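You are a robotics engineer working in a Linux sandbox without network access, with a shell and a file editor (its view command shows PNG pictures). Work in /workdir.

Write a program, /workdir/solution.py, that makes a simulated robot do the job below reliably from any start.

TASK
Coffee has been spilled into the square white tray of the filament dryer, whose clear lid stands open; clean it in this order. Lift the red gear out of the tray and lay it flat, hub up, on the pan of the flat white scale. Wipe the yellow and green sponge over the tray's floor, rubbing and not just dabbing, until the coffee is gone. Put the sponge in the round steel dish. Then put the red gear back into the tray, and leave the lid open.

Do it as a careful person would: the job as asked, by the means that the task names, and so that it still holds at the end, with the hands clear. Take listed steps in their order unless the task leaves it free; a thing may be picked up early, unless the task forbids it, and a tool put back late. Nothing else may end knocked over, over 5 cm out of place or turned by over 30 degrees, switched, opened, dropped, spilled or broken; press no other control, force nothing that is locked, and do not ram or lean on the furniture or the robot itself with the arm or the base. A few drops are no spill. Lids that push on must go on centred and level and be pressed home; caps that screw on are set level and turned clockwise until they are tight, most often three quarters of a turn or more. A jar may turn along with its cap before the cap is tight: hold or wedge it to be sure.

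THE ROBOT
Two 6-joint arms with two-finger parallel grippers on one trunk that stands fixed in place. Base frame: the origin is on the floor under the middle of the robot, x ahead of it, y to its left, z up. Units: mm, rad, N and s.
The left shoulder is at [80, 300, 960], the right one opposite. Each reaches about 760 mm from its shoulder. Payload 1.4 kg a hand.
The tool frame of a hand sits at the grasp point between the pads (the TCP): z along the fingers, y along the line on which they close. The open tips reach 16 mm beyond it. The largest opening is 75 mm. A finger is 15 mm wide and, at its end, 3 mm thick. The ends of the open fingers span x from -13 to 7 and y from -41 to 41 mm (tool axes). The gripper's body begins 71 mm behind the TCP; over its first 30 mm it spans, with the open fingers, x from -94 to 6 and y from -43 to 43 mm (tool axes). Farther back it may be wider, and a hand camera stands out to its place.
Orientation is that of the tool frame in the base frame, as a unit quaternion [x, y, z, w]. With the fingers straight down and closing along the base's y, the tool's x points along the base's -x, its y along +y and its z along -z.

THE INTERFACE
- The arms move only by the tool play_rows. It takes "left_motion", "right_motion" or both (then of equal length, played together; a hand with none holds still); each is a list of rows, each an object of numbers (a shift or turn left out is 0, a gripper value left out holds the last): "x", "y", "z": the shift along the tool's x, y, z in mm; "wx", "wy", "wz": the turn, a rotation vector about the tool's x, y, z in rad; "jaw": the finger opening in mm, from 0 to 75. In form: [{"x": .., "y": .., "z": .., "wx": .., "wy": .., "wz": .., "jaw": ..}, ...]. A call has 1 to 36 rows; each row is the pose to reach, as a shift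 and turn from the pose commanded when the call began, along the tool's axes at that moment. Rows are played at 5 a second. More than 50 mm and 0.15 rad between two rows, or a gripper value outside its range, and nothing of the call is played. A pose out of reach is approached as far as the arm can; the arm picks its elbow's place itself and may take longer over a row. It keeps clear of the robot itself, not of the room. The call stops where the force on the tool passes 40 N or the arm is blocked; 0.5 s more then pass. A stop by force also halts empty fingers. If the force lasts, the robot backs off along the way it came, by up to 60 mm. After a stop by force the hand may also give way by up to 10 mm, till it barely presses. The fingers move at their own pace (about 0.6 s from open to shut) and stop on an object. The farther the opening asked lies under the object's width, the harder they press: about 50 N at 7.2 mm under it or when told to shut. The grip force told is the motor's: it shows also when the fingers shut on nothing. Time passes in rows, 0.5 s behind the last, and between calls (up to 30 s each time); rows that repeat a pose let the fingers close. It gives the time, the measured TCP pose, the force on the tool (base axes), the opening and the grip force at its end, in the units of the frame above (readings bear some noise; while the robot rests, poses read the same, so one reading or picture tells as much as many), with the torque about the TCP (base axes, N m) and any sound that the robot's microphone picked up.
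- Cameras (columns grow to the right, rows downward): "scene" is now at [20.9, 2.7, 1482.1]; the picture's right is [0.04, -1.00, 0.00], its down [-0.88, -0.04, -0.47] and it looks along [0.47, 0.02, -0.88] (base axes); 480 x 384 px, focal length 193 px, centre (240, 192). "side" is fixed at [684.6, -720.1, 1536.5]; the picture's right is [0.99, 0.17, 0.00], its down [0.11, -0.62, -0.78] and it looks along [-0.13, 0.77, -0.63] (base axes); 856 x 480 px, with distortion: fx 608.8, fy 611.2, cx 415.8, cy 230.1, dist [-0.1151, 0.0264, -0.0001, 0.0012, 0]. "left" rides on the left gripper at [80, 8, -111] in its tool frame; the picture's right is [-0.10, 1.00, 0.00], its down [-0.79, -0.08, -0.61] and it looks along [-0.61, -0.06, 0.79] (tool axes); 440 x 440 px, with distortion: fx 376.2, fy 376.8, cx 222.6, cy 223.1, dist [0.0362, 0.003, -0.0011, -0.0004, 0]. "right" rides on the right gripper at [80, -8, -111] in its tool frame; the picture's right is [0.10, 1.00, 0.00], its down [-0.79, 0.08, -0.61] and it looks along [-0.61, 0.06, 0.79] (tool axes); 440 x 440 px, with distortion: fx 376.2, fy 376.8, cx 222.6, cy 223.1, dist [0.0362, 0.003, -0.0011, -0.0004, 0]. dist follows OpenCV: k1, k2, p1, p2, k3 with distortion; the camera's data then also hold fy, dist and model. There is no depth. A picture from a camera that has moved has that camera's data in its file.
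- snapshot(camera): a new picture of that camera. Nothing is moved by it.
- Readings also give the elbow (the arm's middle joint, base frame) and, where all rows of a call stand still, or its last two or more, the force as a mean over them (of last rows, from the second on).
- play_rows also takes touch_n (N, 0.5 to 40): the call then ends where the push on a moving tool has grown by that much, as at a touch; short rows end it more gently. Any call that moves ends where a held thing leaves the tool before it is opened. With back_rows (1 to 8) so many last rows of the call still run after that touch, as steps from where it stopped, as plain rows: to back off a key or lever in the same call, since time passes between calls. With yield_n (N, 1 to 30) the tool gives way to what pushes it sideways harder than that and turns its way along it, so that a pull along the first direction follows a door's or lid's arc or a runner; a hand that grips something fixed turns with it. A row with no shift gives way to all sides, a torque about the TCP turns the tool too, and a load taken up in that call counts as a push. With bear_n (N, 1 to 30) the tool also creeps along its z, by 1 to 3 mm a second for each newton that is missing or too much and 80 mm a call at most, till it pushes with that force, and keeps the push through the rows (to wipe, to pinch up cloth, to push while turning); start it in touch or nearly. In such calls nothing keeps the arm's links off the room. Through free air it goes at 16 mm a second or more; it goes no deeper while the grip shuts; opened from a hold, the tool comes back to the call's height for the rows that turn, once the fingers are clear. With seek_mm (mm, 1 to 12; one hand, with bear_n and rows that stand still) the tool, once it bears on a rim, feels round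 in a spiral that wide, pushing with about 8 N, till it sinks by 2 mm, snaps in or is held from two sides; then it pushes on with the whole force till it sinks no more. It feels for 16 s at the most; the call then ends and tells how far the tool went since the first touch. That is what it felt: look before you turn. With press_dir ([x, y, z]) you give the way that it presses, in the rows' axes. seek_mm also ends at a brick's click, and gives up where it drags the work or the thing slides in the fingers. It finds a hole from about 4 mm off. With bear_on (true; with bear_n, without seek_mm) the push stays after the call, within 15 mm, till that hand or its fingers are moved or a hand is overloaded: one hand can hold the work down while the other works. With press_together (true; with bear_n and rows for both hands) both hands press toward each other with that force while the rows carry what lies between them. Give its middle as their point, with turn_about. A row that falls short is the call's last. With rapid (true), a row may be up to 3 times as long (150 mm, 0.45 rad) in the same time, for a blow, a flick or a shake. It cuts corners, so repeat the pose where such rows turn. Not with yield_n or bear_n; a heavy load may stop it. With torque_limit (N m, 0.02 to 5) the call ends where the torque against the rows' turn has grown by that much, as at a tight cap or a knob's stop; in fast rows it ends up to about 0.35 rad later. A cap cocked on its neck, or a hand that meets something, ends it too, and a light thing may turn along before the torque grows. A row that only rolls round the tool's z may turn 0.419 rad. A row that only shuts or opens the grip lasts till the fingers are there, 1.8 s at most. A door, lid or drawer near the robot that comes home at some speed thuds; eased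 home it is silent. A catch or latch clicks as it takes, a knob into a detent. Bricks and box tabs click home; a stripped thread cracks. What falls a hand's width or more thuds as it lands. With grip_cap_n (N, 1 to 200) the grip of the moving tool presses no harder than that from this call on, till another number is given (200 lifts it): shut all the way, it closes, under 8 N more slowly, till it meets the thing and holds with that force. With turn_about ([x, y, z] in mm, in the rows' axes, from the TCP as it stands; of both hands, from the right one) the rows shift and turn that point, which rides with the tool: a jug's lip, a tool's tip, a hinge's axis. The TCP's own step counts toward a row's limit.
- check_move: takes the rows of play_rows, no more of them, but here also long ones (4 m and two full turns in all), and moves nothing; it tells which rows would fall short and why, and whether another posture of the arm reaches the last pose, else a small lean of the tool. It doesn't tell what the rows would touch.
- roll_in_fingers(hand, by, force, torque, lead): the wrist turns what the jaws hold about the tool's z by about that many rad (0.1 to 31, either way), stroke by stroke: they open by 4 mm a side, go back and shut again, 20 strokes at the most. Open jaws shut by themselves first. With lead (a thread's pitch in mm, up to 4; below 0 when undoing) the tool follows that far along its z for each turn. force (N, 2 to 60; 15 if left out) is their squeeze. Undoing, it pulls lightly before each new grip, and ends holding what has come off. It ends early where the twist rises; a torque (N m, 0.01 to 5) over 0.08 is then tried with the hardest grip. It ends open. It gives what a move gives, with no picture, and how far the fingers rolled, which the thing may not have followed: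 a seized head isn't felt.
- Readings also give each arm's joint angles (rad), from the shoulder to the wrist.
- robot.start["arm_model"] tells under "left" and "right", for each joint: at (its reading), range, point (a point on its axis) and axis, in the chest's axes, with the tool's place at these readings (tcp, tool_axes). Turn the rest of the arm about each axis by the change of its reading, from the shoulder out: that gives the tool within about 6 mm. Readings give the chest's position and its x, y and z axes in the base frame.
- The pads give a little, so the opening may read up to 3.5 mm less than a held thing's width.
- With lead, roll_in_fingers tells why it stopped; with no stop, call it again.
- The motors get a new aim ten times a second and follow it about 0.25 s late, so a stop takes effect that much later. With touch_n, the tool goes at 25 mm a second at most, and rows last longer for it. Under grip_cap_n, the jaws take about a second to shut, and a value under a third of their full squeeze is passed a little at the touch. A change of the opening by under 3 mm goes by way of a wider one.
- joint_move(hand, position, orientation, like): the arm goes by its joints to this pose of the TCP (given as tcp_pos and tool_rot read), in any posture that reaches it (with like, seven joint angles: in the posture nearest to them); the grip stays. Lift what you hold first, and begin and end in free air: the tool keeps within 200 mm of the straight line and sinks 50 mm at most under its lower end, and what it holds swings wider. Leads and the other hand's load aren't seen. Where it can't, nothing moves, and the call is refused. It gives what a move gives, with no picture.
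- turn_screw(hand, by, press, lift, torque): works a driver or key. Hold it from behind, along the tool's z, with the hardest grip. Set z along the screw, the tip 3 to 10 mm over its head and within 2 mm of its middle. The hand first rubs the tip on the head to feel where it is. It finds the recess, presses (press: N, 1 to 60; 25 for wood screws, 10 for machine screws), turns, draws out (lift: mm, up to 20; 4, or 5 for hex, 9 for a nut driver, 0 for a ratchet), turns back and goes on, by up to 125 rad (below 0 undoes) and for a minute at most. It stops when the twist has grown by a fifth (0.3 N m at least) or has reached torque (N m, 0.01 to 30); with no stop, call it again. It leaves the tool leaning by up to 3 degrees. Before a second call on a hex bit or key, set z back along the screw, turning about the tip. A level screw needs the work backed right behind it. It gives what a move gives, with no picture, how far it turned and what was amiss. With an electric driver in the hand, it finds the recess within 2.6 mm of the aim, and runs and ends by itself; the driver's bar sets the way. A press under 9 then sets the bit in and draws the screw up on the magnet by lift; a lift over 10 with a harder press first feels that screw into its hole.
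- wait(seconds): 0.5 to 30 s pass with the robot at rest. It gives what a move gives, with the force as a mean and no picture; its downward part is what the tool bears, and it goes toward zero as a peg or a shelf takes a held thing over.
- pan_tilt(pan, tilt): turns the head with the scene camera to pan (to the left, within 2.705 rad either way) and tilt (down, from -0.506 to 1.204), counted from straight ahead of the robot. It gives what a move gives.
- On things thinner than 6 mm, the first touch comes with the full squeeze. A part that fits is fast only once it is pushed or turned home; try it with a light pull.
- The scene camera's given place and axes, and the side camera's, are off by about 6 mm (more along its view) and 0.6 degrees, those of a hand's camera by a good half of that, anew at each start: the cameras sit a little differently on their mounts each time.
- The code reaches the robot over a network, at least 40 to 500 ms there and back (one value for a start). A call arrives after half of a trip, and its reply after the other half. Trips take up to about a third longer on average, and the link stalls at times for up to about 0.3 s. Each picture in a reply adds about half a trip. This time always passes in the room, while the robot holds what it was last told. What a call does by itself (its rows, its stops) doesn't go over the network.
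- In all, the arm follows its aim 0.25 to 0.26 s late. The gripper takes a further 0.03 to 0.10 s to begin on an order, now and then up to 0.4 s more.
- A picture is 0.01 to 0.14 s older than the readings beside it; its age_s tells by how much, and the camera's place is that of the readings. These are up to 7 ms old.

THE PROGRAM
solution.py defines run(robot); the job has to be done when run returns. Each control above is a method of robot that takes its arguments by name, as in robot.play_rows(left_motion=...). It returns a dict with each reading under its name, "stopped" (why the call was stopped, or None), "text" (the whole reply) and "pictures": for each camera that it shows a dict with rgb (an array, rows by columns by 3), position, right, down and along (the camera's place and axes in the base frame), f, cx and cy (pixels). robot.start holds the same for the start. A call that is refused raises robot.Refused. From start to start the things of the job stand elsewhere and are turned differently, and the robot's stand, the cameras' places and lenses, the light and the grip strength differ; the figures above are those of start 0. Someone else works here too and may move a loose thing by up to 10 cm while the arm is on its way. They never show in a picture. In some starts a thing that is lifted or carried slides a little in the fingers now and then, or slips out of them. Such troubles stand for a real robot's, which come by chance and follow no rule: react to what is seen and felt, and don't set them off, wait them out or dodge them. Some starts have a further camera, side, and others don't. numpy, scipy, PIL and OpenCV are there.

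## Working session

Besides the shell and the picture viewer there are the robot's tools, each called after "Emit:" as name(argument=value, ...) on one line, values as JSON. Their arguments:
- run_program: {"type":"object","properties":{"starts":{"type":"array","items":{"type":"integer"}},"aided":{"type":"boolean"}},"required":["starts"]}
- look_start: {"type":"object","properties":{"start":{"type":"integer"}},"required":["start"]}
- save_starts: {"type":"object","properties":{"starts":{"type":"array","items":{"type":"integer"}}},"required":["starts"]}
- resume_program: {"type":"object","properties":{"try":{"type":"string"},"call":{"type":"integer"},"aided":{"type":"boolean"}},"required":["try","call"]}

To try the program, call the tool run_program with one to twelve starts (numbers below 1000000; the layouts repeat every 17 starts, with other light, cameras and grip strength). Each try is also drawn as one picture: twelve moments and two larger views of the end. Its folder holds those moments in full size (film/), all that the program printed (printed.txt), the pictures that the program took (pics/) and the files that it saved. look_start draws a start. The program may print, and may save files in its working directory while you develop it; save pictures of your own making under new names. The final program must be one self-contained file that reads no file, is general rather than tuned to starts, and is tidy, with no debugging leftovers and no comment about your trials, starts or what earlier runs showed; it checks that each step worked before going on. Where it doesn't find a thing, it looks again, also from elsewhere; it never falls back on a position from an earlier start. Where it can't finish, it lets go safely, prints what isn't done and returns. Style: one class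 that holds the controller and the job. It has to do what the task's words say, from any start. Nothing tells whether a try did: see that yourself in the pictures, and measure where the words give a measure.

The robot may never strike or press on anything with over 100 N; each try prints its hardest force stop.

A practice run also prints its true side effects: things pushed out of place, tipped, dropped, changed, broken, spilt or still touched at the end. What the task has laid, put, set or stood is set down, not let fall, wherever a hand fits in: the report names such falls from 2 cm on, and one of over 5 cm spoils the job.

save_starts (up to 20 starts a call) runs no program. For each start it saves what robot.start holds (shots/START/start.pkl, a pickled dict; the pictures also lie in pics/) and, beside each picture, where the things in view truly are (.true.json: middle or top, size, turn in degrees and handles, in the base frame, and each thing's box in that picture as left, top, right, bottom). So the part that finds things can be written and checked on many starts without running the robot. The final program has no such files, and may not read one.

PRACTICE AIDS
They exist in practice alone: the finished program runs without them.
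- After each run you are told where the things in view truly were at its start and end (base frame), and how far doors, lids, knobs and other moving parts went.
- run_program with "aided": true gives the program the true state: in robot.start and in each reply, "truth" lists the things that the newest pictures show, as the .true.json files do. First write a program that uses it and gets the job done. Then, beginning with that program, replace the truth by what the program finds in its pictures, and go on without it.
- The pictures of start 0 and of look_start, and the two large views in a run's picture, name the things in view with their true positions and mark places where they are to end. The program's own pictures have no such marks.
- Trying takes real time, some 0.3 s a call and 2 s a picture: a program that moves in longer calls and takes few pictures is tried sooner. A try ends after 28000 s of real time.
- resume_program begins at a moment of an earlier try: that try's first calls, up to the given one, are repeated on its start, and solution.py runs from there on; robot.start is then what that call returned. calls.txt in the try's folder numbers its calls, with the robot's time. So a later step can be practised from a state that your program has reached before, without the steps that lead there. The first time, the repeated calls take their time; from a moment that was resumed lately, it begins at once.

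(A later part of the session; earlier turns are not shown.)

```bash
cd /workdir; sed -n 420,998p src/main.py
```

```text
        seen = np.ones_like(view.light)
        dryer = np.vstack([arc(139, z, self.tray_yaw + np.arange(45, 360, 90)) for z in (BENCH, TRAY_RIM)])
        corners = self.project(view, dryer + at_height(self.tray, 0)).round().astype(np.int32)
        cv2.fillConvexPoly(seen, cv2.convexHull(corners), 0)
        image = view.light - 1.5 * view.warmth
        centres = self.beside_tray(420, 6)
        centres = centres[apart(centres, SHOULDER["right"]) < 850]
        soft = cv2.GaussianBlur(image, (0, 0), 0.8)
        scores = np.max([self.contrast(view, soft, pairs(8), centres, yaw, 0.15, seen)
                         for yaw in (-25, -10)], 0)
        inside = np.vstack([ring(radius, DISH_FLOOR, 12) for radius in (12, 28, 44)])
        floor = self.sample(view.light, self.project(view, inside + centres[:, None]))
        around = ring(160, BENCH, 40) + at_height(self.tray, 0)
        bench = np.median(self.sample(view.light, self.project(view, around)))
        grey = np.median(floor, 1)
        scores -= 3 * np.maximum(np.abs(floor - grey[:, None]).mean(1) - 0.065, 0)
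        scores -= 1.5 * np.maximum(np.abs(grey - bench + 0.28) - 0.14, 0)
        if scores.max() < 0.38:
            return None
        best = centres[scores.argmax()]
        centres = patch(best, 12, 1.5)
        fine = self.contrast(view, image, pairs(5), centres, bearing(best - view.place), 0.3, seen)
        return at_height(centres[fine.argmax()], DISH_FLOOR)

    def find(self, name, spot):
        """Look from each pose of the head till spot finds the thing."""
        for number in range(len(HEAD_POSES)):
            found = spot(self.overview(number))
            if found is not None:
                return found
        raise RuntimeError(f"the {name} is not to be seen")

    def in_tray(self, points):
        return (points - self.tray) @ yawed(self.tray_yaw)

    def from_tray(self, x, y, z=0.0):
        return self.tray + yawed(self.tray_yaw) @ [x, y, z]

    # ------------------------------------------ measuring with a hand camera

    def calibrate_mount(self, hand, view):
        """Find how the camera sits on the hand, from where the open fingertips show."""
        tcp, tool = self.pose(hand)
        outline = np.vstack([np.linspace([6.5, 2.25, 15], [6.5, 6.3, -8], 10),
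                             np.linspace([-4.9, 0, 14], [-23, 0, -8], 10), [[6.5, 1.7, 13.7]] * 4])
        outline[:, 1] += self.state[hand + "_opening"] / 2
        outward = np.repeat([[0, 1, 0], [0, -1, 0], [1, 0, 1]], [10, 10, 4], 0)
        image = cv2.GaussianBlur(view.light, (0, 0), 0.8)
        rows, shifts = [], []
        for mirror in ([1, 1, 1], [1, -1, 1]):
            points = outline * mirror @ tool.T + tcp
            pixels = self.project(view, points)
            normal = self.project(view, points + outward * mirror @ tool.T) - pixels
            normal *= 2 / np.linalg.norm(normal, axis=1, keepdims=True)
            shift = np.zeros(2)
            for trial in (grid(26, 1), grid(1, 0.25)):
                moved = pixels + (shift + trial)[:, None]
                step = self.sample(image, moved + normal) - self.sample(image, moved - normal)
                score = np.tanh(step / 1.2).mean(1)
                shift = shift + trial[score.argmax()]
            if score.max() < 0.25:
                return False
            rows.append((self.project(view, points[-1] - view.axes.T) - pixels[-1]).T)
            shifts.append(shift)
        change = np.linalg.lstsq(np.vstack(rows), np.concatenate(shifts), rcond=None)[0]
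        if np.linalg.norm(self.mount[hand] + change) > 13:
            return False
        self.mount[hand] += change
        view.place = view.place + view.axes @ change
        return True

    @staticmethod
    def tray_edges(eye):
        """The tray's edges that an eye sees: rows of point, direction and kind."""
        def line(a, b, spacing, kind):
            length = np.linalg.norm(np.subtract(b, a))
            points = np.linspace(a, b, int(length / spacing))
            return np.c_[points, np.tile(np.r_[np.subtract(b, a) / length, kind], (len(points), 1))]

        rim = TRAY_RIM - TRAY_FLOOR
        rows = []
        for x in (np.arange(14) - 6.5) * SLOT_PITCH:
            rows += [line([x, -59, 0], [x, 59, 0], 13, LINE),
                     [[x, 70 * end, 0, 0, end, 0, END] for end in (-1, 1, -1, 1)]]
        floor = np.vstack(rows)
        over = floor[:, :3] + (eye - floor[:, :3]) * rim / eye[2]
        rows = [floor[np.abs(over[:, :2]).max(1) < TRAY_INNER - 2]]
        for side in map(yawed, (0, 90, 180, 270)):
            rows.append(line(side @ [TRAY_INNER, 79, rim], side @ [TRAY_INNER, -79, rim], 5.8, STEP))
            if eye @ side[:, 0] < TRAY_OUTER:
                rows.append(line(side @ [TRAY_OUTER, -79, rim], side @ [TRAY_OUTER, 79, rim], 5.8, STEP))
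        return np.vstack(rows)

    def place_edges(self, view, axes, origin):
        """The tray's edges for this pose: points, pixels, normals, and which are lines."""
        edges = self.tray_edges((view.place - origin) @ axes)
        points = edges[:, :3] @ axes.T + origin
        pixels = self.project(view, points)
        along = self.project(view, points + edges[:, 3:6] @ axes.T) - pixels
        along /= np.linalg.norm(along, axis=1, keepdims=True) + 1e-9
        normals = np.where(edges[:, 6:] == END, along, along[:, ::-1] * [1, -1])
        return points, pixels, normals, edges[:, 6] == LINE

    @staticmethod
    def edge_maps(view, free, sigma):
        soft = cv2.GaussianBlur(view.light, (0, 0), sigma)
        gy, gx = np.gradient(soft)
        curve = [cv2.Sobel(soft, -1, 2, 0, ksize=1), 2 * np.gradient(gx, axis=0),
                 cv2.Sobel(soft, -1, 0, 2, ksize=1)]
        return np.dstack([gx, gy]) * sigma * free[..., None], np.dstack(curve) * sigma ** 2 * free[..., None]

    def edge_strength(self, maps, pixels, normals, lines):
        nx, ny = normals.T
        step = np.einsum("nkc,nc->nk", self.sample(maps[0], pixels), normals)
        ridge = np.einsum("nkc,nc->nk", self.sample(maps[1], pixels), np.c_[nx * nx, nx * ny, ny * ny])
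        return np.where(lines[:, None], ridge, step) / 0.02

    def snap_tray(self, view, maps, free, axes, origin, spans):
        """Draw a pose of the tray onto the picture's edges: (merit, share hit, axes, origin)."""
        level, pivot = yawed(self.tray_yaw), self.pose(view.camera)[0]
        spread = np.repeat([0.05, 12.0], 3)
        for span in spans:
            placed = self.place_edges(view, axes, origin)
            shown = self.sample(free, placed[1]) > 0.9
            if shown.sum() < 60:
                return -1e3, 0.0, axes, origin
            points, pixels, normals, lines = (part[shown] for part in placed)
            steps = np.linspace(-span, span, min(4 * span, 30) + 1)
            strength = self.edge_strength(maps, pixels[:, None] + steps[:, None] * normals[:, None],
                                          normals, lines)
            before, middle, after = strength[:, :-2], strength[:, 1:-1], strength[:, 2:]
            peaks = ((middle >= before) & (middle > after)) * np.tanh(middle / 3)
            best = (peaks * np.exp(-(steps[1:-1] / span) ** 2)).argmax(1)
            peak, a, b, c = (m[np.arange(len(best)), best] for m in (peaks, before, middle, after))
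            weight = (peak > 0.11) * np.tanh(b / 1.5)
            miss = steps[best + 1] + (steps[1] - steps[0]) / 2 * np.clip(
                (a - c) / np.minimum(a - 2 * b + c, -1e-9), -1, 1)
            slope = ((self.project(view, points + 0.1 * np.eye(3)[:, None]) - pixels) * normals).sum(2).T * 10
            about = origin + axes @ level.T @ (pivot - self.tray)
            jacobian = np.c_[np.cross(points - about, slope), slope]
            pull = np.r_[turn_of(level @ axes.T), pivot - about]
            change = np.zeros(6)
            for _ in range(4):
                left = (miss - jacobian @ change) / max(1, span / 2)
                trust = weight / (1 + left ** 2) ** 2 / max(1, span / 4) ** 2
                change = np.linalg.solve(jacobian.T * trust @ jacobian + np.diag(spread ** -2),
                                         jacobian.T @ (trust * miss) + pull / spread ** 2)
            axes = turn(change[:3]) @ axes
            origin = about + change[3:] + turn(change[:3]) @ (origin - about)
        hit = weight * np.exp(-((miss - jacobian @ change) / 1.2) ** 2)
        return (hit - 0.3).sum() - 0.5 * np.sum((pull / spread) ** 2), hit.mean(), axes, origin

    def fit_tray(self, view):
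        """The pose in which a hand camera sees the tray: (share of edges hit, axes, origin)."""
        free = self.unhidden(view)
        coarse, fine = self.edge_maps(view, free, 2.2), self.edge_maps(view, free, 1.3)
        shifts, sight = grid(84, 3), self.tray - view.place
        starts = [(yawed(self.tray_yaw), self.tray)]
        for roll, farther in grid(0.06, 0.06):
            axes = turn(roll * sight / np.linalg.norm(sight)) @ yawed(self.tray_yaw)
            origin = self.tray + farther * sight
            _, pixels, normals, lines = (part[::2] for part in self.place_edges(view, axes, origin))
            strength = np.tanh(self.edge_strength(coarse, pixels[:, None] + shifts, normals, lines) / 2)
            score = np.maximum(strength[~lines], 0).sum(0) + 0.5 * np.abs(strength[lines]).sum(0)
            table = score.reshape(int(np.sqrt(len(score))), -1).astype(np.float32)
            peaks = np.flatnonzero(table >= cv2.dilate(table, np.ones((3, 3), np.uint8)))
            for shift in shifts[peaks[np.argsort(-score[peaks])[:4]]]:
                depth = (origin - view.place) @ view.axes[:, 2]
                starts.append((axes, origin + view.axes[:, :2] @ (shift * depth / view.focal)))
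        fits = []
        for _ in range(3):
            fits += [self.snap_tray(view, fine, free, *start, (16, 16, 12, 8, 5, 3, 2)) for start in starts]
            axes, origin = max(fits, key=lambda fit: fit[0])[2:]
            starts = [(axes, origin + SLOT_PITCH * axes @ ahead(a)) for a in (0, 90, 180, 270)]
        return self.snap_tray(view, fine, free, axes, origin, (3, 2, 2))[1:]

    def register(self, hand, heading, aim):
        """Measure on the tray by how much the hand's readings are off."""
        for back, height in ((80, 135), (105, 150), (60, 120), (90, 170)):
            place = at_height(aim - back * ahead(heading), TRAY_FLOOR + height)
            tilt = self.least_tilt(hand, [place], heading, 5)
            self.move(hand, place, posture(heading, tilt), within=(15, 15, 15), jaw=OPEN, step=45)
            view = self.look(hand)
            if not self.calibrate_mount(hand, view):
                continue
            share, axes, origin = self.fit_tray(view)
            if share > 0.58:
                tcp, tool = self.pose(hand)
                error = yawed(self.tray_yaw) @ axes.T
                self.offset[hand] += self.tray + error @ (tcp - origin) - tcp
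                self.twist[hand] = self.reading(hand)[1].T @ error @ tool
                view.place = self.tray + error @ (view.place - origin)
                view.axes = error @ view.axes
                return view
        raise RuntimeError(f"the {hand} hand's camera does not make out the tray")

    def fit_outline(self, view, blob, shape, axes, origin, spread):
        """Fit a convex shape to a blob's outline: (axes, origin, share of the outline met)."""
        contours = cv2.findContours(blob.astype(np.uint8), cv2.RETR_EXTERNAL, cv2.CHAIN_APPROX_NONE)[0]
        contour = max(contours, key=len)[:, 0]
        ways = ring(view.focal[0], 0)[:, :2].T
        extent = self.sights(view, contour)[:, :2] @ ways
        column, row = contour[extent.argmax(0)].T
        shown = self.unhidden(view)[row, column] > 0.5
        extent, ways = extent.max(0)[shown] + 0.4, ways[:, shown]
        spread, change = np.array(spread, float), np.zeros(6)

        def miss(x):
            local = (shape @ (turn(x[:3]) @ axes).T + origin + x[3:] - view.place) @ view.axes
            return (local[:, :2] / local[:, 2:] @ ways).max(0) - extent

        for soft in (40, 30, 20, 12, 8, 5, 3, 2, 1.5, 1.2, 1.2):
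            now = miss(change)
            jacobian = np.stack([(miss(change + e) - now) / e.sum()
                                 for e in np.diag(np.repeat([1e-4, 0.02], 3))], 1)
            trust = 1 / (1 + (now / np.where(now > 0, soft, 3 * soft)) ** 2) ** 2
            change -= np.linalg.solve(jacobian.T * trust @ jacobian + np.diag(spread ** -2),
                                      jacobian.T @ (trust * now) + change / spread ** 2)
        return turn(change[:3]) @ axes, origin + change[3:], (np.abs(miss(change)) < 2).sum() / 72

    def measure(self, view, mask, shape, axes, origin, spread):
        """The pose of the thing that is expected about here, or None if it doesn't show."""
        middle = origin + axes @ shape.mean(0)
        expected = cv2.contourArea(cv2.convexHull(
            self.project(view, shape @ axes.T + origin).astype(np.float32)))
        blobs = self.blobs(mask, max(0.12 * min(expected, 2e4), 150))
        if not blobs:
            return None
        blob = max(blobs, key=np.sum)
        seen = self.on_level(view, np.argwhere(blob)[:, ::-1].mean(0), middle[2])[0]
        starts = [origin] + ([origin + seen - middle] if 12 < apart(seen, middle) < 160 else [])
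        fits = [self.fit_outline(view, blob, shape, axes, start, spread) for start in starts]
        axes, origin, share = max(fits, key=lambda fit: fit[2])
        return (axes, origin) if share > 0.25 else None

    def measure_gear(self, view, origin, lean=0.01, height=4.0):
        shape = np.vstack([ring(GEAR_RADIUS, 0), ring(GEAR_RADIUS, GEAR_DISC), ring(HUB_RADIUS, HUB_TOP, 24)])
        return self.measure(view, self.red(view), shape, np.eye(3), origin,
                            [lean, lean, 0.01, 30, 30, height])

    def measure_sponge(self, view, origin, yaw):
        shape = np.vstack([ring(8, z, 24) + [i * (SPONGE_LENGTH / 2 - 8), j * (SPONGE_WIDTH / 2 - 8), 0]
                           for i in (-1, 1) for j in (-1, 1) for z in (SPONGE_HEIGHT - 2.7, SPONGE_HEIGHT)])
        return self.measure(view, self.green(view), shape, yawed(yaw), origin,
                            [0.012, 0.012, 0.4, 30, 30, 3])

    def coffee(self, view):
        """The points of the tray's floor that are tinted brown, on a 2 mm grid."""
        points = patch(np.zeros(2), 80, 2) @ yawed(self.tray_yaw).T + self.tray
        pixels = self.project(view, points)
        over = points + (view.place - points) * (TRAY_RIM - TRAY_FLOOR) / (view.place[2] - TRAY_FLOOR)
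        shown = ((np.abs(self.in_tray(over))[:, :2].max(1) < TRAY_INNER - 3)
                 & (self.sample(self.unhidden(view), pixels) > 0.9))
        tint = self.sample(cv2.GaussianBlur(view.yellow, (0, 0), 1.5), pixels)
        return points[shown & (tint > np.median(tint[shown]) + 0.07)]

    # -------------------------------------------------------------- the gear

    def level_at(self, point):
        """The height of what a thing lies on at this place."""
        if np.abs(self.in_tray(point)[:2]).max() < TRAY_OUTER:
            return TRAY_FLOOR
        if apart(point, self.pan) < 105:
            return PAN
        return DISH_FLOOR if apart(point, self.dish) < 65 else BENCH

    def nearest(self, spots, near):
        """Of the spots on each level, the one that fits its level and lies nearest."""
        found = [spot for level in (TRAY_FLOOR, PAN, DISH_FLOOR, BENCH) for spot in spots(level)
                 if apart(spot[0], near) < 300]
        return min(found, default=None,
                   key=lambda spot: apart(spot[0], near) + 5 * abs(self.level_at(spot[0]) - spot[0][2]))

    def find_gear(self):
        self.gear = self.find("gear", lambda view: self.nearest(
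            lambda level: [(gear,) for gear in self.spot_gears(view, level)], self.gear))[0]

    def holds_gear(self):
        return 9 < self.state["left_opening"] < 21

    @staticmethod
    def over_hub(gear, axes):
        """The tool's place with the hub between its fingertips, and these on the disc."""
        return at_height(gear - axes @ [-1.0, 0.0, 7.0], gear[2] + GEAR_DISC - (FINGERTIP @ axes[2]).min())

    def gear_posture(self, goal):
        """A posture that suits both the gear's place and its goal."""
        options = []
        for swing in range(-45, 61, 15):
            for tilt in range(12, 52, 2):
                for bank in (0, 8):
                    axes = posture(self.tray_yaw + swing, tilt, bank)
                    if all(self.reaches("left", self.over_hub(at_height(goal, z), axes), axes)
                           for z in (goal[2], TRAY_RIM + 25)):
                        options.append((tilt + abs(swing) / 2 + bank, self.over_hub(self.gear, axes), axes))
        best = self.best_pose("left", options, HUB_JAW)
        if best is None:
            raise RuntimeError("the gear lies where the hand can't get at it")
        return best[2]

    def take_gear(self, goal):
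        """Pinch the gear's hub, steering by the hand's camera. False if that didn't work."""
        hand, axes, planned = "left", self.gear_posture(goal), self.gear
        self.rise(hand, TRAVEL)
        behind = self.gear - 20 * ahead(bearing(axes[:, 1]) - 90)
        if not self.move(hand, at_height(behind, TRAVEL), axes, jaw=HUB_JAW):
            return False
        heights = [22, 9]
        for _ in range(7):
            seen = self.measure_gear(self.look(hand), self.gear)
            if seen is None:
                return False
            self.gear = seen[1]
            if apart(self.gear, planned) > 20:
                return False
            place = self.over_hub(self.gear, axes)
            tool = self.pose(hand)[0]
            if heights:
                above = place + heights.pop(0) * UP
                if tool[2] > TRAY_RIM + 25 and self.gear[2] < TRAY_FLOOR - 15:
                    self.move(hand, at_height(above, TRAY_RIM + 15), axes)
                if not self.move(hand, above, axes, within=(2.0, 4, 4), step=15):
                    return False
                continue
            miss = np.abs((tool - place) @ yawed(bearing(axes[:, 1]) - 90))
            if miss[0] > 3 or miss[1] > 6:
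                if not self.move(hand, place + 6 * UP, axes, within=(1.8, 4, 4), step=15):
                    return False
            elif miss[2] < 2:
                self.grip(hand, 0, grip_cap_n=35)
                tool, axes = self.pose(hand)
                if self.holds_gear():
                    self.held[hand] = (self.gear - tool) @ axes
                return self.holds_gear()
            if not self.touch_down(hand, place, axes, place[2] - 0.5):
                return False
        return False

    def carry_gear(self, goal):
        """Lift the gear over the tray's rim and set it down. False if it was lost on the way."""
        hand = "left"
        axes = self.pose(hand)[1]
        below = axes @ self.held[hand]
        height = TRAY_RIM + 25 - below[2]
        if not (self.rise(hand, height, axes) and self.holds_gear()):
            return False
        place = goal() - below
        if not (self.move(hand, at_height(place, height), axes, step=30) and self.holds_gear()):
            return False
        place = goal() - below
        self.look(hand)
        if apart(place, self.pose(hand)[0]) > 12:
            self.move(hand, at_height(place, height), axes, step=30)
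        return (self.holds_gear() and self.move(hand, place + 14 * UP, axes, within=(5, 5, 6), step=18)
                and self.touch_down(hand, place, axes, place[2] - 22) and self.holds_gear())

    def let_go(self, hand, jaw):
        """Open the fingers and draw them straight up."""
        if self.held[hand] is not None:
            tool, axes = self.pose(hand)
            setattr(self, "gear" if hand == "left" else "sponge", tool + axes @ self.held[hand])
        self.held[hand] = None
        self.grip(hand, jaw)
        self.rise(hand, TRAVEL)

    def put_gear(self, goal, near):
        """Bring the gear to the place that goal() tells, till it is seen to lie there."""
        for _ in range(ATTEMPTS):
            laid = self.take_gear(goal()) and self.carry_gear(goal)
            self.let_go("left", HUB_JAW)
            self.look("left")
            self.park("left")
            self.find_gear()
            if laid and apart(self.gear, goal()) < near:
                return
        raise RuntimeError("the gear would not come to its place")

    def on_pan(self):
        """The pan's middle, as the head sees it now."""
        pan = self.spot_pan(self.overview())
        if pan is not None and apart(pan, self.pan) < 140:
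            self.pan = pan
        return self.pan

    # ------------------------------------------------------------ the sponge

    def find_sponge(self):
        self.sponge, yaw = self.find("sponge", lambda view: self.nearest(
            lambda level: self.spot_sponges(view, level), self.sponge))
        return yaw

    def holds_sponge(self):
        return self.held["right"] is not None and self.state["right_grip_force"] > 2

    def wiping_tilt(self, back):
        heading = self.tray_yaw + 85
        places = [self.tray - back * ahead(heading) + 25 * side * ahead(heading + 90) + z * UP
                  for side in (-1, 1) for z in (20, 70)]
        return self.least_tilt("right", places, heading)

    def sponge_grasp(self, yaw):
        """Heading, lean and grip point (behind the middle) that also suit the tray and the dish."""
        radial = bearing(self.dish - SHOULDER["right"])
        over_dish = at_height(self.dish - 18 * ahead(radial), DISH_RIM)
        far = self.least_tilt("right", [over_dish], radial)
        back = np.interp(far, (50, 68), (8, 22))
        wanted = min(max(self.wiping_tilt(back), far - 6), 46)
        options = []
        for heading in (yaw, yaw + 180):
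            swing = abs((heading - radial + 180) % 360 - 180)
            for tilt in range(0, 48):
                for grip in (back, 0):
                    place = self.sponge - grip * ahead(heading) + 23 * UP
                    options.append((abs(tilt - wanted) + (back - grip) / 2 + swing / 10, place,
                                    posture(heading, tilt), heading, tilt, grip, swing))
        best = self.best_pose("right", [option for option in options if option[6] < 125], OPEN)
        if best is None:
            raise RuntimeError("the sponge lies where the hand can't get at it")
        return best[3:6]

    def take_sponge(self):
        """Pinch the sponge across its width, steering by the hand's camera."""
        hand = "right"
        heading, tilt, back = self.sponge_grasp(self.find_sponge())
        planned, yaw = self.sponge, heading
        self.rise(hand, TRAVEL)
        above = at_height(self.sponge - (back + 35) * ahead(heading), max(TRAVEL, self.sponge[2] + 100))
        if not self.move(hand, above, posture(heading, min(tilt, 32)), jaw=OPEN):
            return False
        heights = [50, 28]
        for _ in range(6):
            seen = self.measure_sponge(self.look(hand), self.sponge, heading)
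            if seen is None:
                return False
            self.sponge, heading = seen[1], bearing(seen[0][:, 0])
            if apart(self.sponge, planned) > 25 or abs((heading - yaw + 180) % 360 - 180) > 20:
                return False
            axes = posture(heading, tilt)
            place = self.sponge - back * ahead(heading) + 23 * UP
            aside = abs((self.pose(hand)[0] - place) @ ahead(heading + 90))
            if not heights and aside < 2:
                break
            height = heights.pop(0) if heights else 28
            if not self.move(hand, place + height * UP, axes, within=(6, 1.5, 4), step=18):
                return False
        for height, within in ((12, (6, 2, 5)), (0, (6, 3, 2.5))):
            if not self.move(hand, place + height * UP, axes, within=within, tries=3, step=12):
                return False
        self.look(hand)
        self.grip(hand, SPONGE_JAW)
        tool, axes = self.pose(hand)
        self.held[hand] = (self.sponge - tool) @ axes
        self.sponge_tilt, self.sponge_back = tilt, back
        return self.holds_sponge() and self.rise(hand, TRAY_RIM + 55) and self.holds_sponge()

    def with_sponge(self, action):
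        """Do something with the sponge in hand, picking it up anew whenever it gets lost."""
        for _ in range(ATTEMPTS):
            if (self.holds_sponge() or self.take_sponge()) and action():
                return
            if self.holds_sponge():
                self.rise("right", TRAY_RIM + 55)
            else:
                self.let_go("right", OPEN)
                self.park("right")
        raise RuntimeError("the sponge could not be handled")

    def carry_sponge(self, place, axes):
        """Take the sponge, clear of the tray's rim, to just over this pose."""
        hand, height = "right", TRAY_RIM + 55
        return (self.rise(hand, height) and self.move(hand, at_height(place, height), axes, (10, 10, 14), step=30)
                and self.holds_sponge())

    def rub(self, spot):
        """Press the sponge on the tray's floor and rub it to and fro over this spot."""
        hand, heading = "right", self.tray_yaw + 85
        axes = posture(heading, max(self.sponge_tilt, self.wiping_tilt(self.sponge_back)))
        x, y = self.in_tray(spot)[:2]
        middle = self.from_tray(np.clip(x, -22, 22), np.clip(y - 5, -20, 15))
        place = middle - self.sponge_back * ahead(heading) + 23 * UP
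        if not (self.carry_sponge(place, axes)
                and self.move(hand, place + 12 * UP, axes, within=(6, 6, 10), step=18)):
            return False
        press = dict(bear_n=5, press_dir=[float(v) for v in -self.reading(hand)[1][2]])
        self.call("play_rows", right_motion=[{"z": 0.0}] * 8, **press)
        if not self.holds_sponge():
            return False
        self.look(hand)
        for strokes in (((-22, -8), (22, -8), (-22, 0), (22, 0), (-22, 8), (22, 8), (0, 0)),
                        ((22, 0), (-22, 0), (-12, 10), (-12, -12), (12, -12), (12, 10), (0, 0))):
            tool, now = self.pose(hand)
            path = [(tool + yawed(self.tray_yaw) @ [x, y, 0], now) for x, y in strokes]
            if not (self.play(hand, path, step=14, **press) and self.holds_sponge()):
                return False
        self.look(hand)
        return self.rise(hand, TRAY_RIM + 55, axes) and self.holds_sponge()

    def inspect_tray(self):
        """The coffee that the left hand's camera sees on the tray's floor."""
        stain = self.coffee(self.register("left", self.tray_yaw, self.tray))
        self.park("left")
        return stain

    def wipe(self):
        stain = self.coffee(self.register("right", self.tray_yaw + 90, self.from_tray(0, -20)))
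        self.park("right")
        for _ in range(5):
            spot = stain.mean(0) if len(stain) else self.tray
            self.with_sponge(lambda: self.rub(spot) and self.carry_sponge(*self.dish_pose()))
            stain = self.inspect_tray()
            if len(stain) < 3:
                return
        raise RuntimeError("coffee is left in the tray")

    def dish_pose(self):
        """The pose that holds the sponge lowest and most central in the dish."""
        radial = bearing(self.dish - SHOULDER["right"])
        options = []
        for swing in range(-40, 41, 8):
            for tilt in range(self.sponge_tilt - 4, 74, 2):
                axes = posture(radial + swing, tilt)
                below = axes @ self.held["right"]
                lowest = BENCH + 7 - (BODY @ axes[2]).min()
                for short in (0, 5, 10, 15, 20, 25):
                    place = self.dish - below - short * ahead(radial)
                    gap = max(lowest - place[2], 0)
                    cost = gap + short + 0.3 * abs(tilt - self.sponge_tilt) + 0.1 * abs(swing)
                    options.append((cost, place + gap * UP, axes))
        best = self.best_pose("right", options, OPEN)
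        if best is None:
            raise RuntimeError("the dish stands out of reach")
        return best[1:3]

    def lower_into_dish(self):
        hand = "right"
        for _ in range(3):
            place, axes = self.dish_pose()
            if not self.carry_sponge(place, axes):
                return False
            before, dish = self.dish, self.spot_dish(self.overview())
            if dish is None or not 12 < apart(dish, before) < 140:
                break
            self.dish = dish
        lowest = max(place[2] - 8, BENCH + 7 - (BODY @ axes[2]).min())
        if not (self.move(hand, place + 18 * UP, axes, within=(4, 4, 8), step=18)
                and self.touch_down(hand, place, axes, lowest) and self.holds_sponge()):
            return False
        self.look(hand);self.look('scene')
        self.let_go(hand, OPEN)
        self.park(hand)
        self.find_sponge()
        return apart(self.sponge, self.dish) < 38

    # --------------------------------------------------------------- the job

    def survey(self):
        for hand in PARK:
            self.park(hand)
        self.tray, self.tray_yaw = self.find("tray", self.spot_tray)
        self.pan = self.find("scale", self.spot_pan)
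        self.dish = self.find("dish", self.spot_dish)
        self.gear, self.sponge = self.tray, (self.tray + self.dish) / 2
        self.find_gear()
        self.find_sponge()
        self.home = (self.gear + self.tray) / 2
        self.register("left", self.tray_yaw, self.home)

    def job(self):
        self.survey()
        self.put_gear(self.on_pan, 35)
        self.wipe()
        self.with_sponge(self.lower_into_dish)
        self.find_gear()
        self.put_gear(lambda: self.home, 35)


def run(robot):
    TrayCleaner(robot).job()
```

```bash
cd /workdir; cut -c1-210 runs/007_start201/log.txt | head -90
```

```text
1 1.9s l park<survey to [290.,320.,960.] d 132.00 err [1.5,-0.1,-0.3] 0.30 F [3.7,-0.6,0.7] jaw 75.00 0.10 
2 3.8s r park<survey to [320.,-340.,950.] d 108.00 err [1.1,1.3,-1.7] 0.40 F [3.8,-0.5,0.1] jaw 75.30 0.00 
5 snap scene find<survey
    find tray [531.3,40.,809.] -44.00
6 snap scene find<survey
    spot_pan [356.3,152.5,778.]
    find scale [356.3,152.5,778.]
7 snap scene find<survey
    spot_dish [690.3,-168.5,772.]
    find dish [690.3,-168.5,772.]
8 snap scene find<find_gear
    find gear [529.3,100.,809.]
9 snap scene find<find_sponge
    find sponge [497.9,-197.7,760.] 15.03
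10 12.5s l register<survey to [473.,126.,944.] d 266.00 err [0.3,2.,0.6] 0.90 F [-7.2,3.,-1.5] jaw 75.00 0.10 
11 snap left register<survey
    calibrate_mount True [0.9,-3.8,-6.8]
    fit_tray 0.78
    register [-1.3,5.7,-1.9] [-2.,1.3,-2.2]
12 snap scene on_pan<put_gear
    spot_pan [356.,152.7,778.]
    best_pose 14.00 [527.4,101.8,835.7] head -44.00 tilt 14.00 gap 23.55
13 19.6s l take_gear<put_gear to [515.,114.,890.] d 71.00 err [-4.,-2.1,3.7] 0.50 F [-6.2,1.5,0.1] jaw 36.10 0.00 
14 snap left take_gear<put_gear
    fit_outline [530.3,104.8,810.7] [0.,0.1,-0.] 0.83 tool [1.5,9.,85.4]
15 21.9s l take_gear<put_gear to [528.,107.,859.] d 39.00 err [-0.8,-0.7,0.1] 0.20 F [-6.9,1.6,-0.5] jaw 36.10 0.10 
16 snap left take_gear<put_gear
    fit_outline [475.2,32.3,810.8] [0.1,-0.4,-0.] 0.61 tool [-1.4,-89.3,50.6]
    fit_outline [475.2,32.3,810.7] [0.1,-0.4,-0.] 0.61 tool [-1.5,-89.4,50.7]
    grip 17 36.00 36.10 0.00 [527.7,106.1,859.5] None
18 25.2s l rise<let_go to [528.,106.,890.] d 31.00 err [2.7,-0.4,0.3] 0.50 F [-7.3,2.6,-2.4] jaw 36.10 0.00 
19 snap left put_gear
20 28.4s l park<put_gear to [289.,326.,958.] d 334.00 err [3.9,-2.,-3.7] 0.60 F [3.,-0.5,0.6] jaw 36.10 0.10 
21 snap scene find<find_gear
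    find gear [474.1,27.,809.]
22 snap scene on_pan<put_gear
    spot_pan [356.,152.7,778.]
    best_pose 12.00 [472.3,28.7,835.7] head -44.00 tilt 12.00 gap 16.44
23 33.2s l take_gear<put_gear to [460.,41.,890.] d 335.00 err [0.8,5.7,6.6] 1.10 F [-8.3,5.8,-2.5] jaw 36.10 0.10 
24 snap left take_gear<put_gear
    fit_outline [470.5,29.9,812.6] [0.3,0.,0.] 0.89 tool [-0.2,-5.3,86.4]
25 35.4s l take_gear<put_gear to [469.,32.,861.] d 40.00 err [-2.3,0.8,0.2] 0.40 F [-4.6,4.2,0.2] jaw 36.10 0.00 
26 36.9s l take_gear<put_gear to [469.,32.,861.] d 2.00 err [-1.1,0.1,-1.3] 0.40 F [-6.2,4.6,0.1] jaw 36.10 0.00 
27 snap left take_gear<put_gear
    fit_outline [470.4,29.2,812.2] [-0.1,-0.,0.] 0.92 tool [6.2,0.2,47.6]
28 38.8s l take_gear<put_gear to [469.,31.,848.] d 12.00 err [3.2,-2.4,3.6] 0.80 F [-0.5,-1.5,1.6] jaw 36.10 0.00 
29 40.4s l take_gear<put_gear to [469.,31.,848.] d 5.00 err [0.5,0.,-2.7] 0.20 F [5.9,-2.5,-0.1] jaw 36.10 0.10 
30 snap left take_gear<put_gear
    fit_outline [470.7,29.4,812.1] [-0.2,-0.1,0.] 0.79 tool [4.7,0.,32.8]
31 42.2s l touch_down<take_gear to [469.,31.,837.] d 8.00 err [-1.3,-0.2,1.5] 0.30 F [0.8,1.2,0.7] jaw 36.10 0.00 
32 snap left take_gear<put_gear
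    fit_outline [470.9,28.8,811.5] [-0.2,-0.2,-0.] 0.68 tool [2.,0.8,27.5]
    grip 33 0 14.60 28.00 [467.5,30.8,838.6] None
34 47.0s l rise<carry_gear to [467.,31.,897.] d 59.00 err [-0.7,1.1,-4.6] 0.60 F [-5.,3.5,-1.4] jaw 14.60 28.50 
35 snap scene on_pan<carry_gear
    spot_pan [354.,150.7,778.]
36 50.3s l carry_gear<put_gear to [351.,153.,897.] d 168.00 err [0.,-2.3,-4.2] 0.80 F [2.2,-2.,0.6] jaw 14.60 28.80 
37 snap scene on_pan<carry_gear
    spot_pan [328.4,127.5,778.]
38 snap left carry_gear<put_gear
39 53.2s l carry_gear<put_gear to [325.,129.,897.] d 33.00 err [1.,1.5,0.1] 0.30 F [4.9,-1.7,0.6] jaw 14.60 28.10 
40 55.5s l carry_gear<put_gear to [325.,129.,819.] d 78.00 err [1.1,-0.6,6.8] 1.10 F [-0.2,0.2,0.8] jaw 14.60 28.60 
41 57.0s l carry_gear<put_gear to [325.,129.,819.] d 7.00 err [-2.5,1.2,-3.6] 0.40 F [-2.4,1.6,0.9] jaw 14.60 28.50 
42 58.7s l touch_down<carry_gear to [325.,129.,808.] d 8.00 err [1.1,-1.7,1.7] 0.20 F [-1.1,1.4,1.4] jaw 14.60 28.50 
43 60.4s l touch_down<carry_gear to [325.,129.,801.] d 8.00 err [2.,-2.5,5.1] 0.50 F [1.1,-0.6,4.7] jaw 14.60 28.40 
44 62.1s l touch_down<carry_gear to [325.,129.,798.] d 9.00 err [2.9,-1.3,7.2] 0.60 F [0.3,-0.8,10.5] jaw 14.60 28.40 
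45 63.8s l touch_down<carry_gear to [325.,129.,798.] d 9.00 err [2.6,-2.1,7.5] 1.00 F [0.9,-0.4,16.4] jaw 14.60 28.40 
    grip 46 36.00 35.80 0.20 [328.3,126.9,806.6] None
47 68.0s l rise<let_go to [328.,127.,890.] d 84.00 err [-9.5,7.6,-30.] 3.00 F [0.,0.3,-2.4] jaw 35.80 0.00 
48 69.7s l rise<let_go to [328.,127.,890.] d 32.00 err [0.5,-1.1,2.2] 0.20 F [1.6,-0.3,-1.1] jaw 35.80 0.00 
49 snap left put_gear
50 72.7s l park<put_gear to [289.,326.,958.] d 214.00 err [0.6,-3.,-0.5] 0.70 F [-2.4,-2.2,-2.5] jaw 35.80 0.00 
51 snap scene find<find_gear
    find gear [323.9,130.8,778.]
52 snap scene on_pan<put_gear
    spot_pan [356.,152.7,778.]
53 snap scene on_pan<put_gear
    spot_pan [356.,152.7,778.]
    best_pose 12.00 [322.2,132.5,804.7] head -44.00 tilt 12.00 gap 64.96
54 77.5s l take_gear<put_gear to [310.,145.,890.] d 191.00 err [1.8,3.6,3.6] 0.90 F [-0.9,1.9,0.7] jaw 35.80 0.10 
55 snap left take_gear<put_gear
    fit_outline [324.6,130.,779.2] [-0.,0.1,-0.] 1.00 tool [2.8,-5.4,116.7]
56 79.6s l take_gear<put_gear to [323.,132.,860.] d 39.00 err [0.,0.2,1.] 0.40 F [-1.1,0.8,0.2] jaw 35.80 0.00 
57 81.6s l take_gear<put_gear to [323.,132.,828.] d 33.00 err [1.7,-2.,2.4] 0.50 F [0.2,0.5,1.1] jaw 35.80 0.10 
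58 83.1s l take_gear<put_gear to [323.,132.,828.] d 4.00 err [-0.1,-0.9,-1.] 0.20 F [-0.2,-0.1,1.2] jaw 35.80 0.10 
59 snap left take_gear<put_gear
    fit_outline [324.1,129.7,778.7] [-0.1,0.2,-0.] 0.92 tool [8.4,0.2,47.5]
60 84.9s l take_gear<put_gear to [322.,131.,814.] d 13.00 err [0.2,0.4,0.5] 0.20 F [-0.7,-1.1,1.8] jaw 35.80 0.00 
61 snap left take_gear<put_gear
    fit_outline [324.2,130.3,778.4] [0.1,0.2,-0.] 0.97 tool [5.5,0.2,36.2]
```

```bash
cd /workdir; cut -c1-210 runs/007_start210/log.txt | head -50; cat runs/007_start210/printed.txt | tail -20
```

```text
1 1.8s l park<survey to [290.,320.,960.] d 129.00 err [3.5,-2.2,-1.7] 0.30 F [2.5,-2.5,0.4] jaw 75.10 0.10 
2 3.6s r park<survey to [320.,-340.,950.] d 108.00 err [1.2,-1.4,-3.7] 0.30 F [4.,0.2,1.5] jaw 75.00 0.00 
5 snap scene find<survey
    find tray [619.5,65.1,809.] -45.00
6 snap scene find<survey
    spot_pan [444.2,177.8,778.]
    find scale [444.2,177.8,778.]
7 snap scene find<survey
    spot_dish [780.,-114.9,772.]
    find dish [780.,-114.9,772.]
8 snap scene find<find_gear
    find gear [615.5,127.1,809.]
9 snap scene find<find_sponge
    find sponge [626.4,-199.8,760.] 160.12
10 10.9s l register<survey to [561.,153.,944.] d 315.00 err [-2.3,3.6,11.4] 1.60 F [1.4,-0.9,3.1] jaw 75.10 0.10 
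11 snap left register<survey
    calibrate_mount True [4.4,4.9,4.2]
    fit_tray 0.75
    register [-19.1,-4.1,1.3] [-0.1,-4.1,0.2]
12 snap scene on_pan<put_gear
    spot_pan [444.2,177.8,778.]
    best_pose 40.00 [611.8,130.8,834.5] head -45.00 tilt 40.00 gap 16.69
13 17.2s l take_gear<put_gear to [601.,141.,890.] d 91.00 err [-4.,-4.2,-5.4] 1.30 F [-2.4,-0.2,0.7] jaw 35.70 0.10 
14 snap left take_gear<put_gear
    fit_outline [621.1,129.4,806.] [-0.1,0.4,0.] 0.62 tool [32.3,12.1,75.2]
15 19.1s l take_gear<put_gear to [617.,133.,854.] d 37.00 err [-1.,0.9,-1.5] 0.70 F [-8.7,1.5,0.8] jaw 35.70 0.10 
16 snap left take_gear<put_gear
    fit_outline [622.9,127.7,807.] [-0.,0.,-0.] 0.26 tool [21.7,0.4,40.5]
    fit_outline [623.2,127.4,807.2] [-0.,0.,-0.] 0.21 tool [21.3,0.4,40.5]
17 20.7s l take_gear<put_gear to [619.,131.,841.] d 11.00 err [4.,0.1,7.5] 1.10 F [-1.6,-0.1,2.] jaw 35.70 0.10 
18 22.0s l take_gear<put_gear to [619.,131.,841.] d 8.00 err [0.1,0.4,-3.] 0.50 F [0.5,0.,2.] jaw 35.70 0.10 
19 snap left take_gear<put_gear
    grip 20 36.00 35.70 0.00 [619.3,131.8,838.3] None
21 25.1s l rise<let_go to [619.,132.,890.] d 52.00 err [-4.5,0.,-14.5] 2.20 F [-3.5,0.3,-0.9] jaw 35.70 0.10 
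22 26.4s l rise<let_go to [619.,132.,890.] d 15.00 err [0.1,0.3,-5.6] 0.40 F [13.6,-2.3,0.5] jaw 35.70 0.10 
23 snap left put_gear
24 29.5s l park<put_gear to [271.,316.,961.] d 401.00 err [3.3,-1.9,-0.7] 1.90 F [2.,-0.5,-0.3] jaw 35.70 0.20 
25 snap scene find<find_gear
    find gear [615.1,126.6,809.]
26 snap scene on_pan<put_gear
    spot_pan [444.2,177.8,778.]
    best_pose 40.00 [611.4,130.3,834.5] head -45.00 tilt 40.00 gap 16.75
27 33.8s l take_gear<put_gear to [601.,141.,890.] d 377.00 err [-3.,5.6,4.2] 1.20 F [-6.2,1.7,-0.2] jaw 35.70 0.10 
28 snap left take_gear<put_gear
    fit_outline [620.4,126.4,805.8] [-0.,0.4,-0.] 0.62 tool [33.1,1.2,87.6]
29 35.9s l take_gear<put_gear to [617.,130.,853.] d 48.00 err [-0.3,-0.7,-0.8] 0.60 F [-7.4,2.2,-1.1] jaw 35.70 0.00 
30 snap left take_gear<put_gear
    fit_outline [621.8,124.8,806.9] [-0.,0.,0.] 0.21 tool [24.1,0.6,39.3]
    fit_outline [622.,124.7,807.1] [-0.,0.,0.] 0.21 tool [23.8,0.6,39.3]
    grip 31 36.00 35.70 0.10 [616.6,129.3,852.5] None
Traceback (most recent call last):
  File "solution.py", line 1047, in run
    else: c.job()
          ~~~~~^^
  File "solution.py", line 990, in job
    self.put_gear(self.on_pan, 35)
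    ~~~~~~~~~~~~~^^^^^^^^^^^^^^^^^
  File "solution.py", line 796, in put_gear
    raise RuntimeError("the gear would not come to its place")
RuntimeError: the gear would not come to its place
```

```bash
cd /workdir; cat dev/sheet.py; ls runs/007_start210/pics | head -30; cat dev/geo.py | head -40
```

```text
import sys,cv2,numpy as np,glob,os
def sheet(files,out,cols=4,h=440):
    ims=[]
    for f in files:
        im=cv2.imread(f) if isinstance(f,str) else f[1]
        name=os.path.basename(f) if isinstance(f,str) else f[0]
        im=cv2.resize(im,(int(im.shape[1]*h/im.shape[0]),h),interpolation=cv2.INTER_CUBIC if h>im.shape[0] else cv2.INTER_AREA)
        cv2.putText(im,name,(4,16),0,.5,(0,0,0),3);cv2.putText(im,name,(4,16),0,.5,(0,255,255),1);ims.append(im)
    w=max(i.shape[1] for i in ims)
    ims=[np.pad(i,((0,0),(0,w-i.shape[1]),(0,0))) for i in ims]
    while len(ims)%cols: ims.append(ims[0]*0)
    cv2.imwrite(out,np.vstack([np.hstack(ims[i:i+cols]) for i in range(0,len(ims),cols)]))
if __name__=='__main__':
    sheet(sys.argv[4:],sys.argv[1],int(sys.argv[2]),int(sys.argv[3]))
000_left.json
000_left.png
000_right.json
000_right.png
000_scene.json
000_scene.png
000_side.json
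000_side.png
006_scene.json
006_scene.png
007_scene.json
007_scene.png
008_scene.json
008_scene.png
009_scene.json
009_scene.png
010_scene.json
010_scene.png
012_left.json
012_left.png
013_scene.json
013_scene.png
015_left.json
015_left.png
017_left.json
017_left.png
021_left.json
021_left.png
026_left.json
026_left.png
import numpy as np, cv2, pickle, json, glob
from scipy.spatial.transform import Rotation as Rot
def camRt(p): return np.array([p['right'],p['down'],p['along']],float).T, np.array(p['position'],float)
def proj(p,X,R=None,t=None):
    if R is None: R,t=camRt(p)
    c=(np.atleast_2d(X)-t)@R; x=c[:,0]/c[:,2];y=c[:,1]/c[:,2]
    k=p.get('dist',np.zeros(5));r2=x*x+y*y;g=1+k[0]*r2+k[1]*r2*r2
    xd=x*g+2*k[2]*x*y+k[3]*(r2+2*x*x);yd=y*g+k[2]*(r2+2*y*y)+2*k[3]*x*y
    return np.c_[p['f']*xd+p['cx'],p.get('fy',p['f'])*yd+p['cy']]
def rays(p,uv):
    K=np.array([[p['f'],0,p['cx']],[0,p.get('fy',p['f']),p['cy']],[0,0,1]])
    n=cv2.undistortPoints(np.array(uv,float).reshape(-1,1,2),K,np.array(p.get('dist',np.zeros(5)),float)).reshape(-1,2)
    return np.c_[n,np.ones(len(n))]
def back(p,uv,z,R=None,t=None):
    if R is None: R,t=camRt(p)
    d=rays(p,uv)@R.T
    return t+d*((z-t[2])/d[:,2])[:,None]
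def rect(c,sx,sy,yaw,z,n=20):
    a=np.radians(yaw);M=np.array([[np.cos(a),-np.sin(a)],[np.sin(a),np.cos(a)]])
    q=np.array([[-1,-1],[1,-1],[1,1],[-1,1],[-1,-1]])*[sx/2,sy/2]
    P=np.vstack([np.linspace(q[i],q[i+1],n) for i in range(4)])@M.T+c[:2]
    return np.c_[P,np.full(len(P),z)]
def circ(c,r,z,n=60):
    a=np.linspace(0,2*np.pi,n);return np.c_[c[0]+r*np.cos(a),c[1]+r*np.sin(a),np.full(n,z)]
def draw(im,uv,col,s):
    if np.abs(uv).max()<5000: cv2.polylines(im,[np.round(((uv+.5)*s-.5)*16).astype(np.int32)],False,col,1,cv2.LINE_AA,4)
def big(p,s): return cv2.resize(p['rgb'][:,:,::-1],None,fx=s,fy=s,interpolation=cv2.INTER_CUBIC)
def pics(run):
    L=pickle.load(open(f'{run}/log.pkl','rb'));out=[];last=None
    for tag,r in L:
        if 'left_tcp_pos' in r: last=r;lt=tag
        for c,p in r.get('pictures',{}).items(): out.append((lt,c,p,last))
    return out
def truth(i):
    T={}
    for f in glob.glob(f'/workdir/shots/{i%17}/pics/*.true.json'):
        for t in json.load(open(f))['things']: T[t['name']]=t
    return T
def ortho(p,c,yaw,z,half,res,R=None,t=None):
    g=np.arange(-half,half+res/2,res);X,Y=np.meshgrid(g,-g);a=np.radians(yaw)
```

```bash
cd /workdir; python3 dev/sheet.py v/a.png 3 440 runs/007_start210/pics/0{12,15,17,21,26}_left.png runs/007_start210/pics/006_scene.png
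```

```text
(no output)
```

View /workdir/v/a.png

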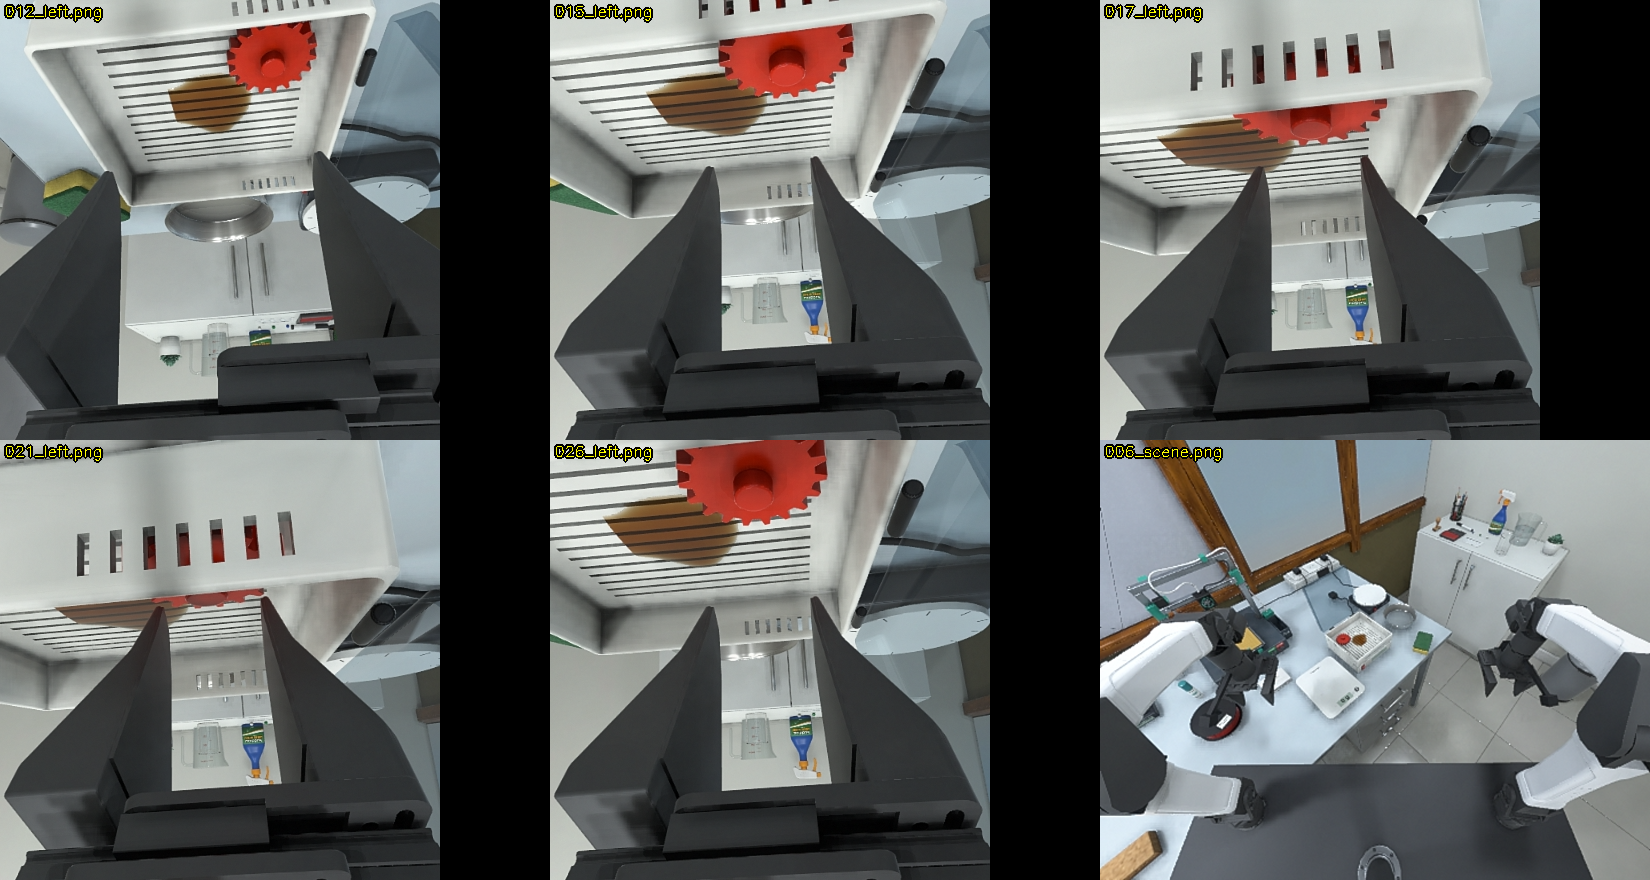

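```bash
cd /workdir; grep -n -B6 -A3 -i "force\|stop\|block" runs/007_start203/log.txt | cut -c1-200 | head -40; echo; grep -n "spot_pan" runs/007_start203/log.txt | head -8
```

```text
37-24 32.9s l touch_down<take_gear to [597.,104.,840.] d 8.00 err [1.4,-1.7,7.7] 0.40 F [-6.,2.6,-0.2] jaw 36.10 0.10 
38-25 34.6s l touch_down<take_gear to [597.,104.,840.] d 8.00 err [1.3,-0.1,-1.4] 0.30 F [6.7,-3.3,0.1] jaw 36.10 0.20 
39-26 snap left take_gear<put_gear
40-    fit_outline [600.2,101.9,811.3] [0.1,0.1,-0.] 0.50 tool [9.6,-0.1,25.8]
41-    grip 27 0 15.00 32.60 [597.8,103.9,839.3] None
42-28 39.0s l rise<carry_gear to [598.,104.,898.] d 59.00 err [1.8,-1.1,12.9] 1.90 F [-12.2,4.5,-3.6] jaw 15.00 32.80 
43:29 41.0s l rise<carry_gear to [598.,104.,898.] d 13.00 err [-11.9,3.4,-28.4] 4.70 F [12.5,-4.9,-0.5] jaw 15.00 32.40 stopped in row 4 (left hand): the force on the tool passed its limit at 40 N (th
44-    grip 30 36.00 35.70 0.10 [587.3,107.2,874.1] None
45:31 44.5s l rise<let_go to [587.,107.,890.] d 16.00 err [-15.3,5.,-24.6] 4.30 F [6.3,-2.9,-0.5] jaw 35.70 0.10 stopped in row 4 (left hand): the force on the tool passed its limit at 40 N (the readi
46-32 snap left put_gear
47:33 46.0s l rise<park to [572.,112.,890.] d 25.00 err [-6.1,0.2,-26.9] 1.50 F [0.9,0.2,-1.9] jaw 35.70 0.10 stopped in row 3 (left hand): the force on the tool passed its limit at 40 N (the readings
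48-34 49.2s l park<put_gear to [286.,333.,950.] d 367.00 err [5.3,-0.6,7.7] 1.40 F [3.6,-0.3,3.2] jaw 35.70 0.10 
49-35 snap scene find<find_gear
50-    find gear [585.7,103.,809.]

7:    spot_pan [426.1,152.1,778.]
22:    spot_pan [426.1,152.1,778.]
52:    spot_pan [426.1,152.1,778.]
68:    spot_pan [425.9,152.4,778.]
85:    spot_pan [426.1,154.1,778.]
88:    spot_pan [400.7,126.7,778.]
105:    spot_pan [426.1,152.1,778.]
107:    spot_pan [425.9,152.4,778.]
```

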